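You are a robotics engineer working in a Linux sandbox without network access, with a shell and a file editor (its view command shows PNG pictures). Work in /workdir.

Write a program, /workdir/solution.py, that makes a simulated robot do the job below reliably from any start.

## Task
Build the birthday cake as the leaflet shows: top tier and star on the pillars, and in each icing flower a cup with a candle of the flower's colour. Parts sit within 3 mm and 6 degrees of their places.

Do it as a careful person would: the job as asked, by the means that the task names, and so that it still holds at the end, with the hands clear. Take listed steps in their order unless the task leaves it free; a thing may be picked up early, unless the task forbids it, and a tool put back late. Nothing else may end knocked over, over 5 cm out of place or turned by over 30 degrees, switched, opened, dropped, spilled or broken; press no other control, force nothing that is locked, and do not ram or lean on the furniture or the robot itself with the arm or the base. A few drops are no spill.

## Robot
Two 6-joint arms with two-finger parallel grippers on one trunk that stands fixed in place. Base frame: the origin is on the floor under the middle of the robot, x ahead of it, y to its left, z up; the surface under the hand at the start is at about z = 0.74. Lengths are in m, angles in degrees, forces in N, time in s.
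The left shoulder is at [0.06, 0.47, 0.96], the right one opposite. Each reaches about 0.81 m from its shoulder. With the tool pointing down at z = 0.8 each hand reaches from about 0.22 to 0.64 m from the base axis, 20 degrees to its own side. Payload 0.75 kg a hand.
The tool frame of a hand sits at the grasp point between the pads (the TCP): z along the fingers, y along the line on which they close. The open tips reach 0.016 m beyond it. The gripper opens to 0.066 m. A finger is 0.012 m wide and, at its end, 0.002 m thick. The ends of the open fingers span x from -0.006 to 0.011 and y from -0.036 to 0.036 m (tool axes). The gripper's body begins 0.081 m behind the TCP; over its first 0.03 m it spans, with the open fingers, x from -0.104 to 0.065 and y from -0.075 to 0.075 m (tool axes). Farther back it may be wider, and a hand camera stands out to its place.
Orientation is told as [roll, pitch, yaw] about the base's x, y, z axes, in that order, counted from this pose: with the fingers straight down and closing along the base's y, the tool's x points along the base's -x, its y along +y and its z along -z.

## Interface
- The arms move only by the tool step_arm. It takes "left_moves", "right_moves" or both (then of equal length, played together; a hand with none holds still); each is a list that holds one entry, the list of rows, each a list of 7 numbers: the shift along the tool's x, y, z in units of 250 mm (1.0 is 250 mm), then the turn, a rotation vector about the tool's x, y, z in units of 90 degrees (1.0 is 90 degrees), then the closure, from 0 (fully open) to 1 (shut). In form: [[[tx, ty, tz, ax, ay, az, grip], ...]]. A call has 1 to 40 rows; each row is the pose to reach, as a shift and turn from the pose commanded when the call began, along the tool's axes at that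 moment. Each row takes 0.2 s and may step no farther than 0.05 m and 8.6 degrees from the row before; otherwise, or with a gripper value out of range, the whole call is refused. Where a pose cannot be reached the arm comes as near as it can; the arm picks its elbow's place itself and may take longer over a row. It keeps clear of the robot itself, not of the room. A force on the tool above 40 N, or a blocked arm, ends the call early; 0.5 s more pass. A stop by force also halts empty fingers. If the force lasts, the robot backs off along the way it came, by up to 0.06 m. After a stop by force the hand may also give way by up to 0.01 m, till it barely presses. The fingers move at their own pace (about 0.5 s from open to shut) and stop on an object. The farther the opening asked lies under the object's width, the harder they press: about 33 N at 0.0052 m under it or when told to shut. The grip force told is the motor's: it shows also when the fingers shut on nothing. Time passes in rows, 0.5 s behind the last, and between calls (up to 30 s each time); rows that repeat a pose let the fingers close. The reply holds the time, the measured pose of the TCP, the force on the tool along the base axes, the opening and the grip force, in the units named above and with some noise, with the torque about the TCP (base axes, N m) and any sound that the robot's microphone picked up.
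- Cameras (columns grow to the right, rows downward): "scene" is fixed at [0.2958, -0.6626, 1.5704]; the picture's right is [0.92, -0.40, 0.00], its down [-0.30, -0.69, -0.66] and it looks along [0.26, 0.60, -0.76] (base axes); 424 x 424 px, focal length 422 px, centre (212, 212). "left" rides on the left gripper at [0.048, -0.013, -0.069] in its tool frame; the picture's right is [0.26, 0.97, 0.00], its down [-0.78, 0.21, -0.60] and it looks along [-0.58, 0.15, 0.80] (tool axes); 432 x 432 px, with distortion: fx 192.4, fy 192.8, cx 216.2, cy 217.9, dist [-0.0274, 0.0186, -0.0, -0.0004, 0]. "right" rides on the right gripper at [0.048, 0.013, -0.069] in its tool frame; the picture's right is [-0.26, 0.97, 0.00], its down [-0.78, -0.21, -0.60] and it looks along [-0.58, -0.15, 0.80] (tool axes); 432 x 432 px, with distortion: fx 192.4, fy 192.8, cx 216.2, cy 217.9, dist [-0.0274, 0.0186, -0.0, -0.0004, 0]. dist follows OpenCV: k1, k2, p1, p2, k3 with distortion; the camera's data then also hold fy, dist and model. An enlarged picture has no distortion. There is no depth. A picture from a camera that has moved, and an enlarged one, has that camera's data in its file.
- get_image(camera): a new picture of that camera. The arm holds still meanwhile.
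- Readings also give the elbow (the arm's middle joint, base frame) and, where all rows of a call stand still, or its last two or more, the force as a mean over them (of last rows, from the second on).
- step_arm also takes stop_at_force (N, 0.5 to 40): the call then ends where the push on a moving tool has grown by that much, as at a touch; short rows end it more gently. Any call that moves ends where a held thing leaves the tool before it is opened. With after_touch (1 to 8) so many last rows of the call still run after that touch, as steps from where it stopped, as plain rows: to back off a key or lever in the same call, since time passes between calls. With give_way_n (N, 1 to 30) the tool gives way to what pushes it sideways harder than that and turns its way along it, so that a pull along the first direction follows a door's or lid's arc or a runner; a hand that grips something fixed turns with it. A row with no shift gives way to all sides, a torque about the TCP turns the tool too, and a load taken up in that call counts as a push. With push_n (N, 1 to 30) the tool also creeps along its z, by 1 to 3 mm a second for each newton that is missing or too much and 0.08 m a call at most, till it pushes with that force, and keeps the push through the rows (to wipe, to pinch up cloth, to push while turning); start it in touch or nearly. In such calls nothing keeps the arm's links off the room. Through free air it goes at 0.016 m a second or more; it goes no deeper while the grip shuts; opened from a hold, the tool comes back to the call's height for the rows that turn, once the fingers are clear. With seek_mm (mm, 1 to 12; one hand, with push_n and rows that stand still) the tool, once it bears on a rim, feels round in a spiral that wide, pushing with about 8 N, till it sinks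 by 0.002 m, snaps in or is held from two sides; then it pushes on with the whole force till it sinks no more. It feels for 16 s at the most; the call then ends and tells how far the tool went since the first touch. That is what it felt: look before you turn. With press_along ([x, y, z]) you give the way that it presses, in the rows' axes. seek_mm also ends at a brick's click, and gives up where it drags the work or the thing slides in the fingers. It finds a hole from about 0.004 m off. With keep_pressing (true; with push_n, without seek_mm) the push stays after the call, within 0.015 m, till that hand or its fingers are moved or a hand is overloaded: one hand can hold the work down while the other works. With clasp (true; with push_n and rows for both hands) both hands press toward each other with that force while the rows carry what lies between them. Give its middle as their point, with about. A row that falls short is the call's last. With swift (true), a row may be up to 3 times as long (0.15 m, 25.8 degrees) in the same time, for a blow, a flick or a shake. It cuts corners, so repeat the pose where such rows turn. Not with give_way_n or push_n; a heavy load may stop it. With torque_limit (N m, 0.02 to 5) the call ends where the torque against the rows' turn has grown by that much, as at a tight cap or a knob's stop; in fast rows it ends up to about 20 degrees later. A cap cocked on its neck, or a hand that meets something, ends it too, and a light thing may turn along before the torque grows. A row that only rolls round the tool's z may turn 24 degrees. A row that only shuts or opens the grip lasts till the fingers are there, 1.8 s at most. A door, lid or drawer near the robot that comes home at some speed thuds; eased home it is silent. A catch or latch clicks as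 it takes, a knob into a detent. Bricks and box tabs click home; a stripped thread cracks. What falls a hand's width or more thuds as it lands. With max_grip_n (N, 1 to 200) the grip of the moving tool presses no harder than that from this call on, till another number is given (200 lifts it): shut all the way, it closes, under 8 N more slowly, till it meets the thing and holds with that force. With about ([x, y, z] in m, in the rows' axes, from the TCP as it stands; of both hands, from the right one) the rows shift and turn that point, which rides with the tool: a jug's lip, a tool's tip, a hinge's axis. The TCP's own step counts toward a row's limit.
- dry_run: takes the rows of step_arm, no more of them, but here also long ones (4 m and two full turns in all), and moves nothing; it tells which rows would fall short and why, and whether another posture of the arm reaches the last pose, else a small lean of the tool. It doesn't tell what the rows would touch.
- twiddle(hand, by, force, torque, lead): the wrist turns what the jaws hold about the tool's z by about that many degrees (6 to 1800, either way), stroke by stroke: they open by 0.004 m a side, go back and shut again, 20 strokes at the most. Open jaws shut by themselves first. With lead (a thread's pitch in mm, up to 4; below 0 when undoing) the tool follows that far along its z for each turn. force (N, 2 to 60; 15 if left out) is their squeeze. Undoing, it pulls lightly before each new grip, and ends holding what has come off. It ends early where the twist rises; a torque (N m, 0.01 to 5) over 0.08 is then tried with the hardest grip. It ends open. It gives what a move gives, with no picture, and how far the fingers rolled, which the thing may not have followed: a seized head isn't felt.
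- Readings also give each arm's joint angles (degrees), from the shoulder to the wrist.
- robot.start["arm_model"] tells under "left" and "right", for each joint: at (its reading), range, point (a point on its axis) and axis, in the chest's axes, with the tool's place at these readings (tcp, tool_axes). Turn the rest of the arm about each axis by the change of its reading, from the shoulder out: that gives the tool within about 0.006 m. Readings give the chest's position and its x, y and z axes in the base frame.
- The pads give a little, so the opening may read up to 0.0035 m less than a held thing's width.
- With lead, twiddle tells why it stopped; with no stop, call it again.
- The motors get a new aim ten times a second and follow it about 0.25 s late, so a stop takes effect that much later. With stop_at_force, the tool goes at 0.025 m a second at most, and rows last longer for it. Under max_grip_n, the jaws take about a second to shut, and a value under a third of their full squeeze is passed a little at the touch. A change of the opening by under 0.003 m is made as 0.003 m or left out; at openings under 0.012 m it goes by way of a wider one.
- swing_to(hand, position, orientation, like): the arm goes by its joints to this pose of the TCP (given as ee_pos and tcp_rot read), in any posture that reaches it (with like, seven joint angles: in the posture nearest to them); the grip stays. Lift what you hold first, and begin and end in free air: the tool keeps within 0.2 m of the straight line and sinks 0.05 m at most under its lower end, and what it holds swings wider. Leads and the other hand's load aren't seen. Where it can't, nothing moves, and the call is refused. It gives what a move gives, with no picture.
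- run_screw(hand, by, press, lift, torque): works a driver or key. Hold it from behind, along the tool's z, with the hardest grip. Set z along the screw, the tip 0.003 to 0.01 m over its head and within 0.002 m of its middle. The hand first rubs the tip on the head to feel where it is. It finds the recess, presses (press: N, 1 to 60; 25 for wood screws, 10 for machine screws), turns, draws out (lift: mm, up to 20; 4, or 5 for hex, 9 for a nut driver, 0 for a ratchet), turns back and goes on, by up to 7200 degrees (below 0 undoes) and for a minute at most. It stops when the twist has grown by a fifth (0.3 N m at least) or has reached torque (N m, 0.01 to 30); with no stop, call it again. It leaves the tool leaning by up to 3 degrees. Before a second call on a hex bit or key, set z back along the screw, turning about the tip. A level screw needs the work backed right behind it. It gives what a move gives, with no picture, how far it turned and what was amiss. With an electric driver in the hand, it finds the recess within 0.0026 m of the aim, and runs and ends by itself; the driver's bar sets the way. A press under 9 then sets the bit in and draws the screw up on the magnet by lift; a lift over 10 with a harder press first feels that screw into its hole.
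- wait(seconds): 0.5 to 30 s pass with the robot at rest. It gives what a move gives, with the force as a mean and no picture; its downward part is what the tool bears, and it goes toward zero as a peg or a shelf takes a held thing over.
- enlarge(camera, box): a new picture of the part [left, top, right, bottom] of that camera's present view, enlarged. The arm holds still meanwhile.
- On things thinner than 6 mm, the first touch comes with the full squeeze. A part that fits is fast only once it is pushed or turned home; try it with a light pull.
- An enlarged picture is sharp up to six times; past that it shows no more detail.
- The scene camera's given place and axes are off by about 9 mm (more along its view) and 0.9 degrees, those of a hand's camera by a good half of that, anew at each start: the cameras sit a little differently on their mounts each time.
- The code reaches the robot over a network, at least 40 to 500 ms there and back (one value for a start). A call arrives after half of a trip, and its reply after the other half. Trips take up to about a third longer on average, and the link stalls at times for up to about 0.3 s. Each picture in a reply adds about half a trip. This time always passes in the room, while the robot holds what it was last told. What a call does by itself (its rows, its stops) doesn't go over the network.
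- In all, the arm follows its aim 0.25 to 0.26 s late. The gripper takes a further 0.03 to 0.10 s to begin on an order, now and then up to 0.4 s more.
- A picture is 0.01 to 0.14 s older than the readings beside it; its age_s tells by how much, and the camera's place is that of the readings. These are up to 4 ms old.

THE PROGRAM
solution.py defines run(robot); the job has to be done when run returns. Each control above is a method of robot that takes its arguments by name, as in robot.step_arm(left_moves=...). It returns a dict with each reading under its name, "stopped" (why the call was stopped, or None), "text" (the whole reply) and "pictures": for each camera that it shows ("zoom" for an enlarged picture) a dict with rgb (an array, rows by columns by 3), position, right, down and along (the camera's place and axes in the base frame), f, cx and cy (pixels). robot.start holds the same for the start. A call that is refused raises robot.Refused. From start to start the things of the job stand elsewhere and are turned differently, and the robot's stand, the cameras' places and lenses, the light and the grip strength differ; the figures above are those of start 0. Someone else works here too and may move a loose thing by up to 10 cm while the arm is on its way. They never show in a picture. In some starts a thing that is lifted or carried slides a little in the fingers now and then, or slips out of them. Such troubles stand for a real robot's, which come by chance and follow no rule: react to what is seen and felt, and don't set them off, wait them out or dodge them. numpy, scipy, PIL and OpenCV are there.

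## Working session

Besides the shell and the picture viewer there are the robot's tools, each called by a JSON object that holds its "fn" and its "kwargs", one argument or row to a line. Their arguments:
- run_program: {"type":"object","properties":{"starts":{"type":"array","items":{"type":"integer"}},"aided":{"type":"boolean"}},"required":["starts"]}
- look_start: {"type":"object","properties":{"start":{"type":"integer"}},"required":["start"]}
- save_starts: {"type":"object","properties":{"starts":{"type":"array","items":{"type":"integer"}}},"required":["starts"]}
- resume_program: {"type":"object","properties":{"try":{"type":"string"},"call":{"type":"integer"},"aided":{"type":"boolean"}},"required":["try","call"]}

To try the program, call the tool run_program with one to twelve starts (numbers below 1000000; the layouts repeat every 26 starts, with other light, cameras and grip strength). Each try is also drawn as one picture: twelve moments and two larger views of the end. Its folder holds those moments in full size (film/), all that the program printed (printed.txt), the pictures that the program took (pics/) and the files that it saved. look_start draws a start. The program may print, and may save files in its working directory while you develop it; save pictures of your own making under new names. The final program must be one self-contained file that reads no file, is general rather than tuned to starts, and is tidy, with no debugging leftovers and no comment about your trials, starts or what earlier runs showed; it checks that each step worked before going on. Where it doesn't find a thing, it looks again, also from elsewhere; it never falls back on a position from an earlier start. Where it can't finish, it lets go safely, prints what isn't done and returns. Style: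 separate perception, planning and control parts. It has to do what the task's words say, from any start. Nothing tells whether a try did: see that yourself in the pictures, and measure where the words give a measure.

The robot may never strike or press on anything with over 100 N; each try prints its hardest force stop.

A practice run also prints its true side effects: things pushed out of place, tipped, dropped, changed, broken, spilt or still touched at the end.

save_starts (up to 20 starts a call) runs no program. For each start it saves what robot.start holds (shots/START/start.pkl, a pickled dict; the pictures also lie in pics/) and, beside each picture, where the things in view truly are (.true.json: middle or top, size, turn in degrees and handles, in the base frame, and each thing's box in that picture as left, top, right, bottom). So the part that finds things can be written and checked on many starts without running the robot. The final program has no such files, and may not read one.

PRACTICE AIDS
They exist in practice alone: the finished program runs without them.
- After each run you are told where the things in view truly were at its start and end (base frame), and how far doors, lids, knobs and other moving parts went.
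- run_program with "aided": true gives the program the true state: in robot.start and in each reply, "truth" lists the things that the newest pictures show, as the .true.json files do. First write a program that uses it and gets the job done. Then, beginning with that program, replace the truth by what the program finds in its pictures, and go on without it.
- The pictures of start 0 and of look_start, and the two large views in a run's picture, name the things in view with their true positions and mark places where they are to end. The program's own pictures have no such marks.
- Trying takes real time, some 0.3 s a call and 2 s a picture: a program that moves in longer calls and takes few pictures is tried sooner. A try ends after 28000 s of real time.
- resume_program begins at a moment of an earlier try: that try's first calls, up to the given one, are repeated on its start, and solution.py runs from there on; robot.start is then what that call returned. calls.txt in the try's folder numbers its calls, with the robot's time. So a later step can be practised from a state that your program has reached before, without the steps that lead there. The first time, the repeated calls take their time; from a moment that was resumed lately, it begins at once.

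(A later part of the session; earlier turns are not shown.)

```bash
cd /workdir; ls src dev; wc -l src/*; cat src/a_geometry.py src/b_models.py
```

```text
dev:
build.sh
caketop.npy
cal1.py
cal2.py
cal3.py
cal4.py
common.py
e1.py
e2.py
e3.py
e4.py
e5.py
e6.py
e7.py
feas.py
fr.py
gripview.py
kin.py
lg.py
lib.py
obs5.pkl
old_h_job.py
old_i_handling.py
partview.py
prof.py
shim.py
show.py
sight6.pkl
sim.py
src_v1
src_v2
t1.py
t10.py
t11.py
t12.py
t13.py
t14.py
t15.py
t16.py
t17.py
t18.py
t19.py
t2.py
t20.py
t21.py
t22.py
t3.py
t4.py
t5.py
t6.py
t7.py
t8.py
t9.py
truth.py
worlds
x1.py
x2.py
x3.py
x4.py
x5.py
x6.py
x7.py

src:
a_geometry.py
b_models.py
c_fitting.py
d_finding.py
f_planning.py
g_moves.py
h_control.py
i_scout.py
j_handling.py
k_job.py
   200 src/a_geometry.py
   406 src/b_models.py
   210 src/c_fitting.py
   300 src/d_finding.py
   158 src/f_planning.py
   298 src/g_moves.py
   253 src/h_control.py
   255 src/i_scout.py
   120 src/j_handling.py
    28 src/k_job.py
  2228 total
"""Builds the birthday cake of the leaflet with two arms and their hand cameras.

Sections: geometry, models of the things, perception, planning, control, the job.
Lengths are in metres and angles in radians; a pose is a 4 x 4 matrix.
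"""
import functools
import itertools

import cv2
import numpy as np
from scipy.optimize import least_squares
from scipy.spatial.transform import Rotation

MM = 1e-3
DEG = np.pi / 180
X, Y, Z = np.eye(3)
HANDS = ("left", "right")


class Trouble(Exception):
    """A step did not work; the caller may try it another way."""


# ======================================================================================
# Geometry
# ======================================================================================

def make_pose(rotation=np.eye(3), position=(0.0, 0.0, 0.0)):
    rotation, position = np.asarray(rotation), np.asarray(position)
    pose = np.zeros(np.broadcast_shapes(rotation.shape[:-2], position.shape[:-1]) + (4, 4))
    pose[..., :3, :3], pose[..., :3, 3], pose[..., 3, 3] = rotation, position, 1.0
    return pose


def shift(offset):
    return make_pose(position=offset)


def turn(axis, angle):
    """The pose turned by an angle (or by each of many) about a unit axis."""
    angle = np.asarray(angle, float)[..., None, None]
    cross = np.cross(np.eye(3), axis)
    return make_pose(np.eye(3) + np.sin(angle) * cross + (1 - np.cos(angle)) * (cross @ cross))


def twist(six):
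    """The pose given by a shift and a rotation vector."""
    return make_pose(Rotation.from_rotvec(six[..., 3:]).as_matrix(), six[..., :3])


def inverse(pose):
    back = np.swapaxes(pose[..., :3, :3], -1, -2)
    return make_pose(back, -(back @ pose[..., :3, 3:])[..., 0])


def apply(pose, points):
    """Points of a pose's frame in the outer frame; many poses give one set each."""
    points = np.asarray(points, float)
    if points.ndim == 1:
        return pose[..., :3, :3] @ points + pose[..., :3, 3]
    return points @ np.swapaxes(pose[..., :3, :3], -1, -2) + pose[..., None, :3, 3]


def difference(pose, base):
    """Shift and rotation vector, in the outer axes, that lead from base to pose."""
    spin = pose[..., :3, :3] @ np.swapaxes(base[..., :3, :3], -1, -2)
    return np.concatenate([pose[..., :3, 3] - base[..., :3, 3],
                           Rotation.from_matrix(spin).as_rotvec()], -1)


def nudged(pose, six, pivot=None):
    """The pose shifted, and turned about a pivot (its origin if none), in the outer axes."""
    pivot = pose[:3, 3] if pivot is None else pivot
    return shift(pivot) @ twist(np.asarray(six, float)) @ shift(-pivot) @ pose


def planar(x, y, z, yaw):
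    return shift(np.stack(np.broadcast_arrays(x, y, z), -1)) @ turn(Z, yaw)


def yaw_of(pose):
    return np.arctan2(pose[..., 1, 0], pose[..., 0, 0])


def bearing(vector):
    return np.arctan2(vector[..., 1], vector[..., 0])


def wrap(angle, period=2 * np.pi):
    return (angle + period / 2) % period - period / 2


def length(vector):
    return np.linalg.norm(vector, axis=-1)


def unit(vector):
    return vector / np.maximum(length(vector), 1e-12)[..., None]


def lean_of(pose):
    """Angle between a pose's z axis and the vertical."""
    return np.arccos(np.clip(pose[..., 2, 2], -1, 1))


def combinations(*ranges):
    """Every combination of the given values, as one flat array for each."""
    return [a.ravel() for a in np.meshgrid(*ranges, indexing="ij")]


TOOL_DOWN = make_pose(np.diag([-1.0, 1.0, -1.0]))


def tool_attitude(heading, tilt, spin=0.0):
    """The tool pointing down, tilted towards a heading, then spun about its own axis."""
    return turn(Z, heading) @ turn(Y, -np.asarray(tilt)) @ TOOL_DOWN @ turn(Z, spin)


class Kinematics:
    """One arm: its nominal chain, and the errors by which the true arm differs from it."""

    UPPER_ARM = np.array([0.05955, 0.0, 0.3])
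    FOREARM, WRIST_TO_TCP = 0.3, 0.1998
    LOW = np.array([-170, -95, 20, -150, 12, -170]) * DEG
    HIGH = np.array([170, 69, 170, 150, 122, 170]) * DEG
    # Expected size of the errors: joint offsets, pose of the arm's base, pose of the camera.
    SPREAD = np.r_[[2 * DEG] * 6, [3 * MM] * 3, [0.4 * DEG] * 3, [3.5 * MM] * 3, [0.5 * DEG] * 3]

    def __init__(self, hand):
        side = 1 if hand == "left" else -1
        self.signs = np.array([-side, 1, 1, -side, 1, -side])
        self.shoulder = np.array([0.06, 0.47 * side, 0.96])
        axes = [[0.2555 * side, -0.7756, -0.5773], [0.9668, 0.2048 * side, 0.1527 * side],
                [0.0, -0.5971, 0.8021]]
        self.mount = make_pose(Rotation.from_matrix(axes).as_matrix(),
                               [0.0478, -0.0127 * side, -0.0694])
        self.errors = np.zeros(18)

    def links(self, q):
        """Nominal elbow point, wrist point and tool pose at joint readings q."""
        q = np.moveaxis(np.asarray(q), -1, 0)
        elbow = shift(self.shoulder) @ turn(Z, q[0]) @ turn(Y, q[1]) @ shift(self.UPPER_ARM)
        wrist = elbow @ turn(Y, q[2]) @ shift(self.FOREARM * Z)
        tool = wrist @ turn(Z, q[3]) @ turn(Y, q[4]) @ turn(Z, q[5]) @ shift(self.WRIST_TO_TCP * Z)
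        return elbow[..., :3, 3], wrist[..., :3, 3], tool

    def nominal(self, q):
        return self.links(q)[2]

    def nominal_joints(self, tool):
        """Joint readings for nominal tool poses; NaN beyond the arm's length."""
        wrist = apply(tool, -self.WRIST_TO_TCP * Z) - self.shoulder
        upper, offset = length(self.UPPER_ARM), np.arctan2(self.UPPER_ARM[0], self.UPPER_ARM[2])
        cosine = (length(wrist) ** 2 - upper ** 2 - self.FOREARM ** 2) / (2 * upper * self.FOREARM)
        bend = np.arccos(np.where(np.abs(cosine) <= 1, cosine, np.nan))
        pitch = (np.arctan2(length(wrist[..., :2]), wrist[..., 2])
                 - np.arctan2(self.FOREARM * np.sin(bend), upper + self.FOREARM * np.cos(bend)))
        rest = turn(Y, -pitch - bend) @ turn(Z, -bearing(wrist)) @ tool
        return np.stack([bearing(wrist), pitch - offset, bend + offset, bearing(rest[..., :3, 2]),
                         lean_of(rest), np.arctan2(rest[..., 2, 1], -rest[..., 2, 0])], -1)

    def base(self):
        return shift(self.shoulder) @ twist(self.errors[6:12]) @ shift(-self.shoulder)

    def tool(self, q):
        """True tool pose at joint readings q."""
        return self.base() @ self.nominal(q + self.errors[:6])

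    def eye(self):
        """True pose of the camera in the tool frame."""
        return self.mount @ twist(self.errors[12:])

    def joints(self, tool):
        """Joint readings that give true tool poses; NaN outside the working ranges."""
        q = self.nominal_joints(inverse(self.base()) @ tool) - self.errors[:6]
        return np.where(self.allows(q)[..., None], q, np.nan)

    def allows(self, q):
        housing_at_forearm = (q[..., 4] > 98 * DEG) & (np.abs(q[..., 5]) > 105 * DEG)
        return ((q >= self.LOW) & (q <= self.HIGH)).all(-1) & ~housing_at_forearm

    def friction(self, q):
        """Lower and upper edge of the band in which each joint rests beside its aim."""
        elbow, wrist, tool = self.links(q)
        outward, forearm = apply(turn(Z, q[..., 0]), X), unit(wrist - elbow)
        weight = ((7.4 * (elbow - self.shoulder) + 12.3 * (wrist - self.shoulder)) * outward).sum(-1)
        per_weight = np.multiply.outer(weight, [0, 1, 0, 0, 0, 0])
        roll = np.multiply.outer(np.cross(forearm, tool[..., :3, 2])[..., 2], [0, 0, 0, -0.4, 0, 0])
        middle = np.array([0, 0.17, 0.28, 0, 0.03, 0]) + 0.17 * per_weight + roll
        half = np.array([0.13, 0.25, 0.45, 0.17, 0.25, 0.2]) + 0.12 * per_weight
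        return np.stack([middle - half, middle + half]) * DEG

    def read(self, angles, tool):
        """Joints from a reading: the told angles, sharpened by the told pose of the tool."""
        q = np.radians(np.array(angles)[[0, 1, 3, 4, 5, 6]]) * self.signs
        around = self.nominal(q + np.vstack([np.zeros(6), np.eye(6) * 1e-5]))
        scale = np.repeat([1 / 0.08e-3, 1 / 0.6e-3], 3)
        system = np.vstack([(difference(around[1:], around[0]) / 1e-5 * scale).T, np.eye(6) / 0.6e-3])
        wanted = np.r_[difference(tool, around[0]) * scale, np.zeros(6)]
        return q + np.linalg.lstsq(system, wanted, rcond=None)[0]


# ======================================================================================
# Models of the things (dimensions are written in millimetres)
# ======================================================================================

TABLE_Z, BOARD_TOP, CAKE_TOP = 0.74, 0.76, 0.822
FOIL_RADIUS, FOIL_TOP = 0.105, 0.752
FLOWER_COLOURS = ("pink", "blue", "yellow") * 2
FLOWERS = apply(turn(Z, np.arange(6) * 60 * DEG), 66 * MM * X)
PILLAR_HOLES = np.array([[26, 26, 0], [-26, 26, 0], [-26, -26, 0], [26, -26, 0]]) * MM


class Section:
    """Signed distance to a plane polygon, from a table."""

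    def __init__(self, polygon):
        self.cell = max(0.1 * MM, np.ptp(polygon, axis=0).max() / 700)
        self.low, self.high = polygon.min(0) - 15 * MM, polygon.max(0) + 15 * MM
        mask = np.zeros(((self.high - self.low) / self.cell).astype(int)[::-1] + 2, np.uint8)
        cv2.fillPoly(mask, [np.rint((polygon - self.low) / self.cell).astype(np.int32)], 1)
        outside, inside = (cv2.distanceTransform(m, cv2.DIST_L2, 5) for m in (1 - mask, mask))
        self.table = (outside - np.maximum(inside - 1, 0)) * self.cell

    def __call__(self, a, b):
        a_in, b_in = np.clip(a, self.low[0], self.high[0]), np.clip(b, self.low[1], self.high[1])
        cells = [((v - low) / self.cell + 0.5).astype(int) for v, low in zip((a_in, b_in), self.low)]
        return self.table[cells[1], cells[0]] + np.hypot(a - a_in, b - b_in)


def sampled(curve, spacing):
    """Evenly spaced points of a polyline, with its direction at each."""
    run = np.r_[0, np.cumsum(length(np.diff(curve, axis=0)))]
    count = max(1, int(round(run[-1] / spacing)))
    at = (np.arange(count) + 0.5) * run[-1] / count
    piece = np.searchsorted(run, at) - 1
    along = unit(curve[piece + 1] - curve[piece])
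    return curve[piece] + along * (at - run[piece])[:, None], along


def circle(radius, centre=(0.0, 0.0, 0.0)):
    return apply(turn(Z, np.linspace(0, 2 * np.pi, 73)), radius * X) + centre


def rosette(lobes, distance, radius, phase=0.0):
    """Closed outline of a ring of overlapping discs."""
    angle = np.linspace(0, 2 * np.pi, lobes * 12 + 1)
    off = wrap(angle, 2 * np.pi / lobes)
    reach = distance * np.cos(off) + np.sqrt(radius ** 2 - (distance * np.sin(off)) ** 2)
    return apply(turn(Z, angle + phase), X) * reach[:, None]


class Lathe:
    """A solid of revolution about z. Profile rows: radius, height, and 1 where an edge shows."""

    def __init__(self, profile):
        self.profile = np.array(profile, float)[:, :2] * MM
        self.curves = [circle(r, z * Z) for (r, z), row in zip(self.profile, profile) if row[2]]
        self.section = Section(np.vstack([self.profile, self.profile[::-1] * [-1, 1]]))
        self.corners = np.vstack([circle(r, z * Z)[::3] for r, z in self.profile])

    def distance(self, points):
        return self.section(np.hypot(points[..., 0], points[..., 1]), points[..., 2])

    def outlines(self, eye):
        """The lines along which the curved faces turn away from an eye."""
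        lines = []
        for (r0, z0), (r1, z1) in zip(self.profile, self.profile[1:]):
            if z1 - z0 > 1.5 * MM:
                cosine = (r0 + (r1 - r0) * (eye[2] - z0) / (z1 - z0)) / (length(eye[:2]) + 1e-9)
                if abs(cosine) < 0.9:
                    for angle in bearing(eye) + np.arccos(cosine) * np.array([-1, 1]):
                        out = np.array([np.cos(angle), np.sin(angle), 0])
                        lines.append(np.array([r0 * out + z0 * Z, r1 * out + z1 * Z]))
        return lines


class Prism:
    """A polygon in the xy plane of a frame, drawn out along its z from low to high."""

    def __init__(self, polygon, low, high, frame=np.eye(4)):
        polygon, self.low, self.high = np.array(polygon, float) * MM, low * MM, high * MM
        self.section, self.inward = Section(polygon), inverse(frame)
        ring = np.c_[np.vstack([polygon, polygon[:1]]), np.zeros(len(polygon) + 1)]
        faces = [apply(frame, ring + z * Z) for z in (self.low, self.high)]
        self.curves = faces + ([np.array(p) for p in zip(*faces)][1:] if len(polygon) < 12 else [])
        self.corners = np.vstack(faces)

    def distance(self, points):
        p = apply(self.inward, points)
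        across = self.section(p[..., 0], p[..., 1])
        along = np.maximum(self.low - p[..., 2], p[..., 2] - self.high)
        return (np.hypot(np.maximum(across, 0), np.maximum(along, 0))
                + np.minimum(np.maximum(across, along), 0))

    def outlines(self, eye):
        return []


class Shape:
    """Solids that make up a thing, and the curves that show on it as edges in a picture."""

    def __init__(self, solids, spacing, marks=(), marks_only=False):
        self.solids, self.spacing, self.marks_only = solids, spacing * MM, marks_only
        curves = list(marks) + [c for s in solids for c in s.curves if not marks_only]
        self.fixed_edges = [sampled(c, self.spacing) for c in curves]
        self.corners = np.vstack([s.corners for s in solids])
        self.centre = (self.corners.min(0) + self.corners.max(0)) / 2
        self.radius = length(self.corners - self.centre).max()

    def distance(self, points):
        return np.min([s.distance(points) for s in self.solids], axis=0)

    def edges(self, eye):
        """Points on the edges and their directions, for an eye given in the shape's frame."""
        lines = [] if self.marks_only else [l for s in self.solids for l in s.outlines(eye)]
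        edges = self.fixed_edges + [sampled(l, self.spacing / 1.5) for l in lines]
        return np.vstack([e[0] for e in edges]), np.vstack([e[1] for e in edges])


UPRIGHT = turn(X, np.pi / 2)    # a prism's polygon in the xz plane

# A part's origin is the point of its axis that comes to lie on the surface that bears it.
CAKE = Shape(
    [Lathe([(0, -82, 0), (105, -82, 0), (105, -70, 0), (92, -70, 0), (92, -35, 0), (87, -33, 0),
            (87, 4, 0), (81, 4, 0), (79, 0, 0), (0, 0, 0)])], 2.0,
    [rosette(6, 7.4 * MM, 5.5 * MM) + f for f in FLOWERS] + [circle(2.3 * MM, f) for f in FLOWERS]
    + [circle(4.2 * MM, h) for h in PILLAR_HOLES], marks_only=True)
ICING = Shape([Lathe([(0, -82, 0), (96, -82, 0), (96, -33, 0), (91, -31, 0), (91, 6, 0), (0, 6, 0)])], 2.0)
PILLAR = Shape([Lathe([
    (0, -36, 0), (1.5, -36, 0), (3.8, -30, 0), (3.8, 0, 0), (10, 0, 1), (10, 3, 1), (7, 6, 1), (7, 44, 0),
    (9, 47, 0), (9, 50, 1), (3.5, 50, 1), (3.5, 54, 0), (2, 57, 1), (0, 57, 0)])], 1.5)
CUP = Shape([Lathe([
    (0, -15.6, 0), (0.7, -15.4, 1), (2, -12, 0), (2, 0, 0), (6, 0, 1), (7, 1, 0), (7, 12, 0), (8, 14.5, 0),
    (8, 15, 1), (5.8, 15, 1), (3.3, 12.5, 1), (3.3, 3, 0), (0, 3, 0)])], 1.0)
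CANDLE = Shape([Lathe([
    (0, 0, 0), (3, 0, 1), (3, 56, 0), (1, 60, 1), (0.4, 60, 0), (0.4, 65, 0), (0, 65, 0)])], 1.2)
PLATE = Shape(
    [Prism(rosette(16, 34.5, 14.5)[:-1, :2], 0, 3.5),
     Lathe([(0, 3.5, 0), (6, 3.5, 1), (6, 24.5, 0), (3.5, 28.5, 1), (0, 28.5, 0)])], 2.0,
    [circle(4.5 * MM, h + 3.5 * MM * Z) for h in PILLAR_HOLES])
TIER = Shape([Lathe([
    (0, 0, 0), (29, 0, 0), (29.3, 2.2, 1), (29.3, 12, 1), (29, 12, 0), (29, 46, 1), (28.3, 46, 0), (28.6, 47.2, 0),
    (28, 48.5, 0), (26.3, 49.2, 0), (24.6, 48.5, 0), (24, 47.2, 0), (24.3, 46, 0), (2.3, 46, 1), (2.3, 30, 0),
    (0, 30, 0)])], 2.0)
STAR = Shape(
    [Prism([(r * np.sin(k * np.pi / 5), 27 + r * np.cos(k * np.pi / 5))
            for k, r in enumerate([19.7, 8.6] * 5)], -2.5, 2.5, UPRIGHT),
     Lathe([(0, -15, 0), (1, -15, 0), (2, -11, 0), (2, 19, 0), (0, 19, 0)])], 1.2)
BOARD = Shape([Prism([(-110, -140), (110, -140), (110, 140), (-110, 140)], -20, 0)], 5.0)
LEAFLET = Shape([Prism([(-96.5, 0), (96.5, 0), (0, 265)], -210, 210, UPRIGHT)], 8.0)


class Finger:
    """A tapered finger in the tool frame, with its pad in the plane y = 0 and its back at +y."""

    HEIGHTS = np.array([-71, -45, -30, -20, 0, 16]) * MM
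    X_LOW = np.array([-23, -27, -20, -15.5, -6.5, 0]) * MM
    X_HIGH = np.array([23, 29, 21, 18.5, 12.5, 8.5]) * MM
    THICKNESS = np.array([32, 28, 22, 17.5, 8, 2]) * MM
    curves = ()

    def __init__(self):
        heights = np.r_[16:-9:-3, -13:-72:-5] * MM
        self.corners = np.array([
            [x, y, z] for z, low, high, thickness in zip(heights, *self.limits(heights))
            for x in np.linspace(low, high, 4 if z > -0.02 else 7) for y in (0, thickness)])

    def limits(self, z):
        return [np.interp(z, self.HEIGHTS, v) for v in (self.X_LOW, self.X_HIGH, self.THICKNESS)]

    def distance(self, points):
        x, y, z = np.moveaxis(points, -1, 0)
        low, high, thickness = self.limits(z)
        return np.max([low - x, x - high, -y, y - thickness,
                       z - self.HEIGHTS[-1], self.HEIGHTS[0] - z], axis=0)


class Box:
    curves = ()

    def __init__(self, *spans):
        self.low, self.high = np.array(spans, float).T * MM
        rulers = [np.linspace(a, b, min(12, int((b - a) / 0.016) + 2)) for a, b in zip(self.low, self.high)]
        points = np.stack(combinations(*rulers), -1)
        self.corners = points[self.distance(points) > -1e-6]

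    def distance(self, points):
        beyond = np.maximum(self.low - points, points - self.high)
        return length(np.maximum(beyond, 0)) + np.minimum(beyond.max(-1), 0)


FINGER = Shape([Finger()], 1.0)
PALM = Shape([Box((-23, 23), (-76, 76), (-97, -71)), Box((23, 66), (-26, 26), (-93, -66)),
              Box((-40, 13), (-62, 62), (-132, -97)), Box((-105, -50), (-32, 32), (-137, -95)),
              Box((-38, 38), (-38, 38), (-230, -132))], 1.0)
LINK = Shape([Box((-45, 45), (-45, 45), (-30, 330))], 1.0)
STAND = Shape([Box((-300, 170), (-640, 640), (780, 838))], 1.0)
SHOULDERS = Shape([Box((-10, 130), span, (838, 1000)) for span in ((400, 540), (-540, -400))], 1.0)
TABLE = Shape([Box((100, 1500), (-1200, 1200), (440, 740))], 1.0)
LOW_THINGS = Shape([Box((170, 1200), (-800, 800), (700, 860))], 1.0)    # room for all but the leaflet
BACKDROP = Shape([Box((130, 730), (-800, 800), (700, 1030))], 1.0)      # for that, behind the cake
MIRROR = np.diag([1.0, -1.0, 1.0, 1.0])


class Thing:
    """Something in the room: a shape at a pose."""

    def __init__(self, name, shape, pose):
        self.name, self.shape, self.pose = name, shape, pose

    @property
    def centre(self):
        return apply(self.pose, self.shape.centre)


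def clearance(things, points, limit=0.03):
    """Distance from each point to the nearest of the things, up to a limit; negative inside."""
    flat = points.reshape(-1, 3)
    nearest = np.full(len(flat), limit)
    low, high = flat.min(0, initial=np.inf) - limit, flat.max(0, initial=-np.inf) + limit
    for thing in things:
        centre, radius = thing.centre, thing.shape.radius
        if (centre + radius < low).any() or (centre - radius > high).any():
            continue
        near = np.flatnonzero(np.abs(flat[:, 2] - centre[2]) < radius + limit)
        near = near[np.abs(flat[near, 1] - centre[1]) < radius + limit]
        near = near[np.abs(flat[near, 0] - centre[0]) < radius + limit]
        if len(near):
            local = apply(np.linalg.inv(thing.pose), flat[near])
            nearest[near] = np.minimum(nearest[near], thing.shape.distance(local))
    return nearest.reshape(points.shape[:-1])


def resting(height, lean=0):
    """A part's pose over the point of a surface on which it rests."""
    return shift(height * MM * Z) @ turn(Y, lean * DEG)


FULL_OPENING = 0.066
PAD_X = 4 * MM    # the middle of the pads, beside the TCP
PADS = np.array([PAD_X, 0, 10 * MM])
SIDES = np.arange(0, 360, 10) * DEG


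def finger_poses(tool, opening):
    return [tool @ side @ shift(Y * opening / 2) for side in (np.eye(4), MIRROR)]


class Grip:
    """A way to hold a part: tool poses in its frame, and the widths shut on it and open round it."""

    def __init__(self, shape, poses, width, opening, cost=0.0, sides=SIDES):
        self.shape, self.poses, self.cost, self.sides = shape, poses, cost, sides
        self.width, self.opening = width * MM, opening * MM

    def is_met_at(self, opening, leeway=0.0):
        """Whether shut fingers at an opening hold the part; the pads give a little."""
        least = max(self.width * (1 - leeway) - 4 * MM, 0.7 * MM)
        return least < opening < self.width * (1 + leeway) + 1.5 * MM

    def grasps(self):
        """The poses at which the pads close on the part (rows), from each of its sides (columns)."""
        fits = np.ones(len(self.poses), bool)
        for fingers in finger_poses(self.poses, self.width + 0.9 * MM):
            fits &= self.shape.distance(apply(fingers, FINGER.corners)).min(-1) > 0
            fits &= FINGER.distance(apply(np.linalg.inv(fingers), self.shape.corners)).min(-1) > 0
        return turn(Z, self.sides) @ self.poses[fits, None]


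def across(*holds):
    """Tool poses that close across a part's axis; a hold is a height on it and a reach along the fingers."""
    attitudes = tool_attitude(0.0, np.arange(-180, 180, 5) * DEG)
    return np.concatenate([shift(height * MM * Z) @ attitudes @ shift(-PAD_X * X - reach * MM * Z)
                           for height, reach in holds])


def endwise(height, off_axis):
    """Tool poses that close along a part's axis, at a height and some way off the axis."""
    swing, spin = combinations(np.arange(-60, 61, 15) * DEG, [np.pi / 2, -np.pi / 2])
    return (shift(MM * (height * Z + off_axis * X)) @ tool_attitude(np.pi + swing, np.pi / 2, spin)
            @ shift(-PAD_X * X - 13 * MM * Z))


class Kind:
    """A sort of part: its shape and look, how it is held, and how it rests."""

    def __init__(self, shape, depth, look, in_hole, stances, grips, other_grips=(), symmetry=0, squeeze=200):
        self.shape, self.look, self.squeeze = shape, look, squeeze    # look: a colour, and points of it
        self.depth = depth * MM                                       # how far it is in when it sits
        self.rise = self.depth + 0.02                                 # how high the hand comes and goes
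        self.middle = shape.corners[:, 2].max() / 2 * Z               # of what shows when it sits
        self.in_hole, self.stances = in_hole, stances                 # in a board's hole; on a surface
        self.grips = [Grip(shape, *grip) for grip in grips]
        self.other_grips = [Grip(shape, *grip) for grip in other_grips]    # only to lay it elsewhere
        self.symmetry = symmetry                                      # equal turns; 0 for a round part


def on_axis(*heights):
    return np.outer(heights, Z) * MM


KINDS = {
    "pillar": Kind(
        PILLAR, 36, ("white speck", on_axis(3, 25, 47, 50)), resting(19), [resting(10, 91)],
        [(across((22, 9), (30, 9)), 14, 26)], [(across((-14, 12)), 7.6, 16, 0.5)]),
    "cup": Kind(
        CUP, 15, ("white speck", on_axis(3, 8, 13)), resting(0), [resting(7, 86), resting(15, 180)],
        [(across((8, 12), (9, 13.5)), 16, 24)],
        [(across((-8, 12), (-8, 13.5)), 4, 12, 0.4), (endwise(7.5, 5.5), 15, 23, 0.5),
         (endwise(7.5, 7.5), 15, 23, 1.0), (endwise(7.5, 9), 15, 23, 2.0)]),
    "plate": Kind(
        PLATE, 7, ("white", circle(43 * MM, 4 * MM * Z)[:-1:6]), None, [resting(0)],
        [(across((16, 9)), 12, 20)], symmetry=4),
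    "tier": Kind(
        TIER, 25, ("mint", circle(20 * MM, 46 * MM * Z)[:-1:9]), None, [resting(0), resting(29.3, 90)],
        [(across((30, 4)), 58, 66)], squeeze=4),
    "star": Kind(
        STAR, 15, ("gold speck", on_axis(22, 27, 33)), resting(-2), [shift(2.5 * MM * Z) @ UPRIGHT],
        [(across((27, 8)), 5, 13, 0.0, SIDES[::18]),
         (turn(Z, np.pi / 2) @ across((33, 10), (33, 14.5)), 37.5, 46, 0.6, SIDES[::18])], symmetry=2),
    "candle": Kind(
        CANDLE, 12, ("{} speck", on_axis(22, 29, 36, 44, 53)), resting(-17), [resting(3, 90)],
        [(across((38, 9), (46, 9)), 6, 14), (across((46, 14)), 6, 14, 0.4)]),
}


class Part(Thing):
    def __init__(self, name, pose, colour=None):
        super().__init__(name, KINDS[name].shape, pose)
        self.kind, self.colour = KINDS[name], colour


class Place:
    """Where a part belongs, in the cake's frame, and the place of the part that takes it up."""

    def __init__(self, name, position, colour=None, support=None):
        self.name, self.kind, self.colour, self.support = name, KINDS[name], colour, support
        self.local, self.part = shift(position), None

    def __str__(self):
        return f"{self.colour} {self.name}" if self.colour else self.name


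class World:
    """What is known of the table: the cake with its places, the fixtures and the loose parts."""

    def __init__(self):
        self.cake, self.cake_home = Thing("cake", CAKE, None), None
        self.table = Thing("table", TABLE, np.eye(4))
        self.fixtures = [Thing("stand", STAND, np.eye(4)), Thing("shoulders", SHOULDERS, np.eye(4))]
        self.loose = []
        self.failures = []    # tool poses at which a part could not be taken
        self.unseen = [Thing("low things", LOW_THINGS, np.eye(4))]    # room that may hold unknown things
        cups = [Place("cup", flower) for flower in FLOWERS]
        plate = Place("plate", 50 * MM * Z)
        tier = Place("tier", 53.5 * MM * Z, support=plate)
        candles = [Place("candle", flower + 3 * MM * Z, colour, cup)
                   for flower, colour, cup in zip(FLOWERS, FLOWER_COLOURS, cups)]
        self.steps = [    # the leaflet's steps, in its order
            [Place("pillar", hole) for hole in PILLAR_HOLES], cups, [plate], [tier],
            [Place("star", 99.5 * MM * Z, support=tier)], candles[0::3], candles[1::3], candles[2::3]]
        self.places = [place for step in self.steps for place in step]

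    def move_cake(self, pose):
        for part in self.seated():
            part.pose = pose @ inverse(self.cake.pose) @ part.pose
        self.cake.pose = pose

    def seat(self, place):
        """Where a part belongs now: over the axis of the part that takes it up, if there is one."""
        pose = self.cake.pose @ place.local
        if place.support and place.support.part:
            mouth = place.local[2, 3] - place.support.local[2, 3] + place.kind.depth
            pose[:2, 3] = apply(place.support.part.pose, mouth * Z)[:2]
        return pose

    def open_places(self):
        """The empty places of the first step that is not finished."""
        return next(filter(None, ([place for place in step if not place.part] for step in self.steps)), [])

    def around(self, without=(), cake=None):
        """Everything that may be in the way, with the cake and its parts at another pose if given."""
        change = np.eye(4) if cake is None else cake @ inverse(self.cake.pose)
        moved = [self.cake] + self.seated() if cake is not None else []
        return [Thing(thing.name, thing.shape, change @ thing.pose) if thing in moved else thing
                for thing in [self.table] + self.things() if thing not in without]

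    def seated(self):
        return [place.part for place in self.places if place.part]

    def named(self, *names):
        return [thing for thing in self.things() if thing.name in names]

    def parts_for(self, place):
        return [part for part in self.loose if (part.name, part.colour) == (place.name, place.colour)]

    def missing(self, place):
        """How many of the parts that belong in places like this one are not known."""
        alike = [p for p in self.places if (p.name, p.colour) == (place.name, place.colour)]
        return sum(p.part is None for p in alike) - len(self.parts_for(place))

    def things(self):
        cake = [] if self.cake.pose is None else [self.cake]
        return self.fixtures + cake + self.seated() + self.loose
```

```bash
cd /workdir; cat src/f_planning.py
```

```text
# ======================================================================================
# Planning: room for the arm, ways through the air, viewpoints and grasps
# ======================================================================================

def arm_things(arm, q=None):
    """An arm with what it holds, as things that are in the way of others."""
    q = arm.q if q is None else q
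    elbow, wrist, _ = arm.kinematics.links(q + arm.kinematics.errors[:6])
    tool = arm.kinematics.tool(q)
    things = [Thing("palm", PALM, tool)]
    things += [Thing("finger", FINGER, pose) for pose in finger_poses(tool, arm.opening)]
    for start, end in ((arm.kinematics.shoulder, elbow), (elbow, wrist)):
        along = turn(Z, bearing(end - start)) @ turn(Y, np.arccos(unit(end - start)[2]))
        things.append(Thing("link", LINK, shift(start) @ along))
    return things + ([Thing("load", arm.load.shape, tool @ arm.hold)] if arm.load else [])


def room(arm, q, obstacles, opening=None, limit=0.02, stride=1):
    """Free space round the arm beyond its safety margins, at each of many joint readings.

    The hand is taken as it is, or empty at a given opening. A stride over 1 makes it a quick look.
    """
    q = np.atleast_2d(q)
    fingers = [apply(pose, FINGER.corners) for pose in finger_poses(np.eye(4), opening or arm.opening)]
    if arm.load and opening is None:
        fingers.append(apply(arm.hold, arm.load.shape.edges(X)[0][::3]))
    fingers = np.vstack(fingers)
    points = apply(arm.kinematics.tool(q), np.vstack([fingers, PALM.corners])[::stride])
    margins = np.r_[np.interp(fingers[:, 2], [-0.04, 0], [3 * MM, 1 * MM]), [7 * MM] * len(PALM.corners)]
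    spare = (clearance(obstacles, points, limit + 7 * MM) - margins[::stride]).min(1)
    elbow, wrist, _ = arm.kinematics.links(q + arm.kinematics.errors[:6])
    forearm = elbow[:, None] + (wrist - elbow)[:, None] * np.linspace(0, 1, 7)[:, None]
    spare = np.minimum(spare, clearance(obstacles, forearm, limit + 0.055).min(1) - 0.055)
    return np.minimum(spare, limit)


def travel_time(q, other):
    """A measure of the way between two postures."""
    return length((q - other) * [0.5, 0.5, 0.35, 0.2, 0.25, 0.15])


def route(arm, goal, obstacles, margin=0.015):
    """Postures through which the arm gets to a goal, moving evenly by its joints."""
    kinematics, start = arm.kinematics, arm.q
    ends = kinematics.tool(np.array([start, goal]))[:, :3, 3]
    spare_at_ends = room(arm, [start, goal], obstacles)

    def is_free(a, b):
        q = np.linspace(a, b, int(travel_time(a, b) / 0.012) + 2)
        from_ends = length(kinematics.tool(q)[:, None, :3, 3] - ends)
        needed = np.minimum((spare_at_ends - 2 * MM + 0.15 * from_ends).min(1), margin)
        in_range = kinematics.allows(q) | (from_ends[:, 0] < 0.15)
        return in_range.all() and all((room(arm, q[i::4], obstacles) >= needed[i::4]).all()
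                                      for i in range(min(4, len(q))))

    if is_free(start, goal):
        return [goal]
    nodes = [start, goal, arm.home]
    for q, (up, back) in itertools.product(
            (start, goal, (start + goal) / 2), ((0.04, 0), (0.08, 0.02), (0.14, 0.06), (0.1, 0.14))):
        retreat = up * Z - back * apply(turn(Z, q[0]), X)
        nodes.append(kinematics.joints(shift(retreat) @ kinematics.tool(q)))
    nodes += [np.r_[arm.home[:3], q[3:]] for q in (start, goal)]
    nodes += [np.r_[q[0], arm.home[1:]] for q in (start, goal)]
    nodes = [q for q in nodes if np.isfinite(q).all()]
    reached, offers = {}, [(0.0, 0, [])]
    while offers:
        offers.sort(key=lambda offer: -offer[0] - travel_time(nodes[offer[1]], goal))
        cost, node, way = offers.pop()
        if node in reached or (way and not is_free(nodes[way[-1]], nodes[node])):
            continue
        if node == 1:
            return [nodes[n] for n in way[1:]] + [goal]
        reached[node] = cost
        offers += [(cost + 0.03 + travel_time(nodes[node], q), n, way + [node])
                   for n, q in enumerate(nodes) if n not in reached]
    raise Trouble(f"no free way for the {arm.hand} arm")


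def viewpoints(arm, target, distances, off_axis=8 * DEG):
    """Postures from which the camera has a point in view beyond the fingertips, and its places."""
    kinematics = arm.kinematics
    heading, tilt, spin, distance = combinations(
        np.arange(0, 360, 20) * DEG, np.array([5, 20, 35, 50, 65]) * DEG,
        np.arange(0, 360, 45) * DEG, distances)
    attitude = tool_attitude(heading, tilt, spin)
    eye = kinematics.eye()[:3, 3]
    sight = Z * np.cos(off_axis) - unit(eye * [1, 1, 0]) * np.sin(off_axis)
    eyes = target - apply(attitude, sight) * distance[:, None]
    q = kinematics.joints(shift(eyes - apply(attitude, eye)) @ attitude)
    good = np.isfinite(q[:, 0]) & (q[:, 2] > 30 * DEG) & (q[:, 4] > 22 * DEG)
    return q[good], eyes[good]


def first_with_room(arm, q, cost, obstacles, margin=0.015):
    """The indices of the postures that have room, the cheapest first."""
    order = np.argsort(cost)[:np.isfinite(cost).sum()]
    for batch in np.array_split(order, len(order) // 16 + 1):
        if len(batch):
            yield from batch[room(arm, q[batch], obstacles) >= margin]


def best_viewpoint(arm, points, distances, steepness, obstacles, scenery, other_eyes=()):
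    """A near posture from which points show at a slope, and not as they do from other eyes."""
    target = points.mean(0)
    q, eyes = viewpoints(arm, target, distances)
    sights = unit(eyes - target)
    rays = points[:, None] + unit(eyes[:, None] - points)[:, :, None] * np.geomspace(0.004, 0.13, 16)[:, None]
    hidden = (clearance(scenery, rays, 0.002).min(2) < 0.001).mean(1)
    cost = travel_time(q, arm.q) + 4 * hidden + 2 * np.maximum(0, np.abs(sights[:, 2] - steepness) - 0.1)
    cost += 3 * (length(eyes - target) - min(distances))
    for eye in other_eyes:
        cost += 3 * np.maximum(0, np.abs(sights @ unit(eye - target)) - 0.5)
    for best in first_with_room(arm, q, cost, obstacles):
        return q[best]
    raise Trouble(f"the {arm.hand} camera cannot be brought to look there")


def covering_viewpoints(arm, middle, spread, distances, obstacles, count):
    """Viewpoints that between them show a square of the table steeply and from several sides."""
    points = middle + offset_grid(spread, spread / 5)
    q = np.vstack([viewpoints(arm, target, distances, 22 * DEG)[0]
                   for target in middle + offset_grid(spread / 2, spread / 2)])
    cameras = arm.kinematics.tool(q) @ arm.kinematics.eye()
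    eyes, (across, down, depth) = cameras[:, :3, 3], np.moveaxis(apply(inverse(cameras), points), -1, 0)
    sights = eyes[:, None] - points
    worth = unit(sights)[..., 2] ** 3 * np.minimum(max(distances) / length(sights), 1)
    worth *= (np.abs(across) < depth) & (down > -depth) & (down < -0.15 * depth)
    need, fresh, chosen = np.ones(len(points)), np.ones(len(q)), []
    for _ in range(count):
        best = next(first_with_room(arm, q, -fresh * (worth @ need), obstacles), None)
        if best is not None:
            chosen.append(q[best])
            need *= 1 - 0.6 * worth[best]
            fresh *= 1 - np.exp(-(length(eyes - eyes[best]) / (0.35 * min(distances))) ** 2)
    return short_tour(arm.q, chosen)


def short_tour(start, postures):
    tour, postures = [start], list(postures)
    while postures:
        tour.append(postures.pop(int(np.argmin(travel_time(np.array(postures), tour[-1])))))
    return tour[1:]


def varied_viewpoints(arm, target, obstacles, count):
    """Viewpoints in postures that differ as much as possible."""
    q, eyes = viewpoints(arm, target, (0.19, 0.26), 16 * DEG)
    steep = unit(eyes - target)[:, 2] > 0.6
    chosen = [arm.q]
    for _ in range(count):
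        apart = length((q[:, None] - np.array(chosen)) * [2, 2, 1.5, 1, 1.5, 0.5]).min(1)
        best = next(first_with_room(arm, q, np.where(steep, -apart, np.inf), obstacles), None)
        if best is not None:
            chosen.append(q[best])
    return short_tour(arm.q, chosen[1:])
```

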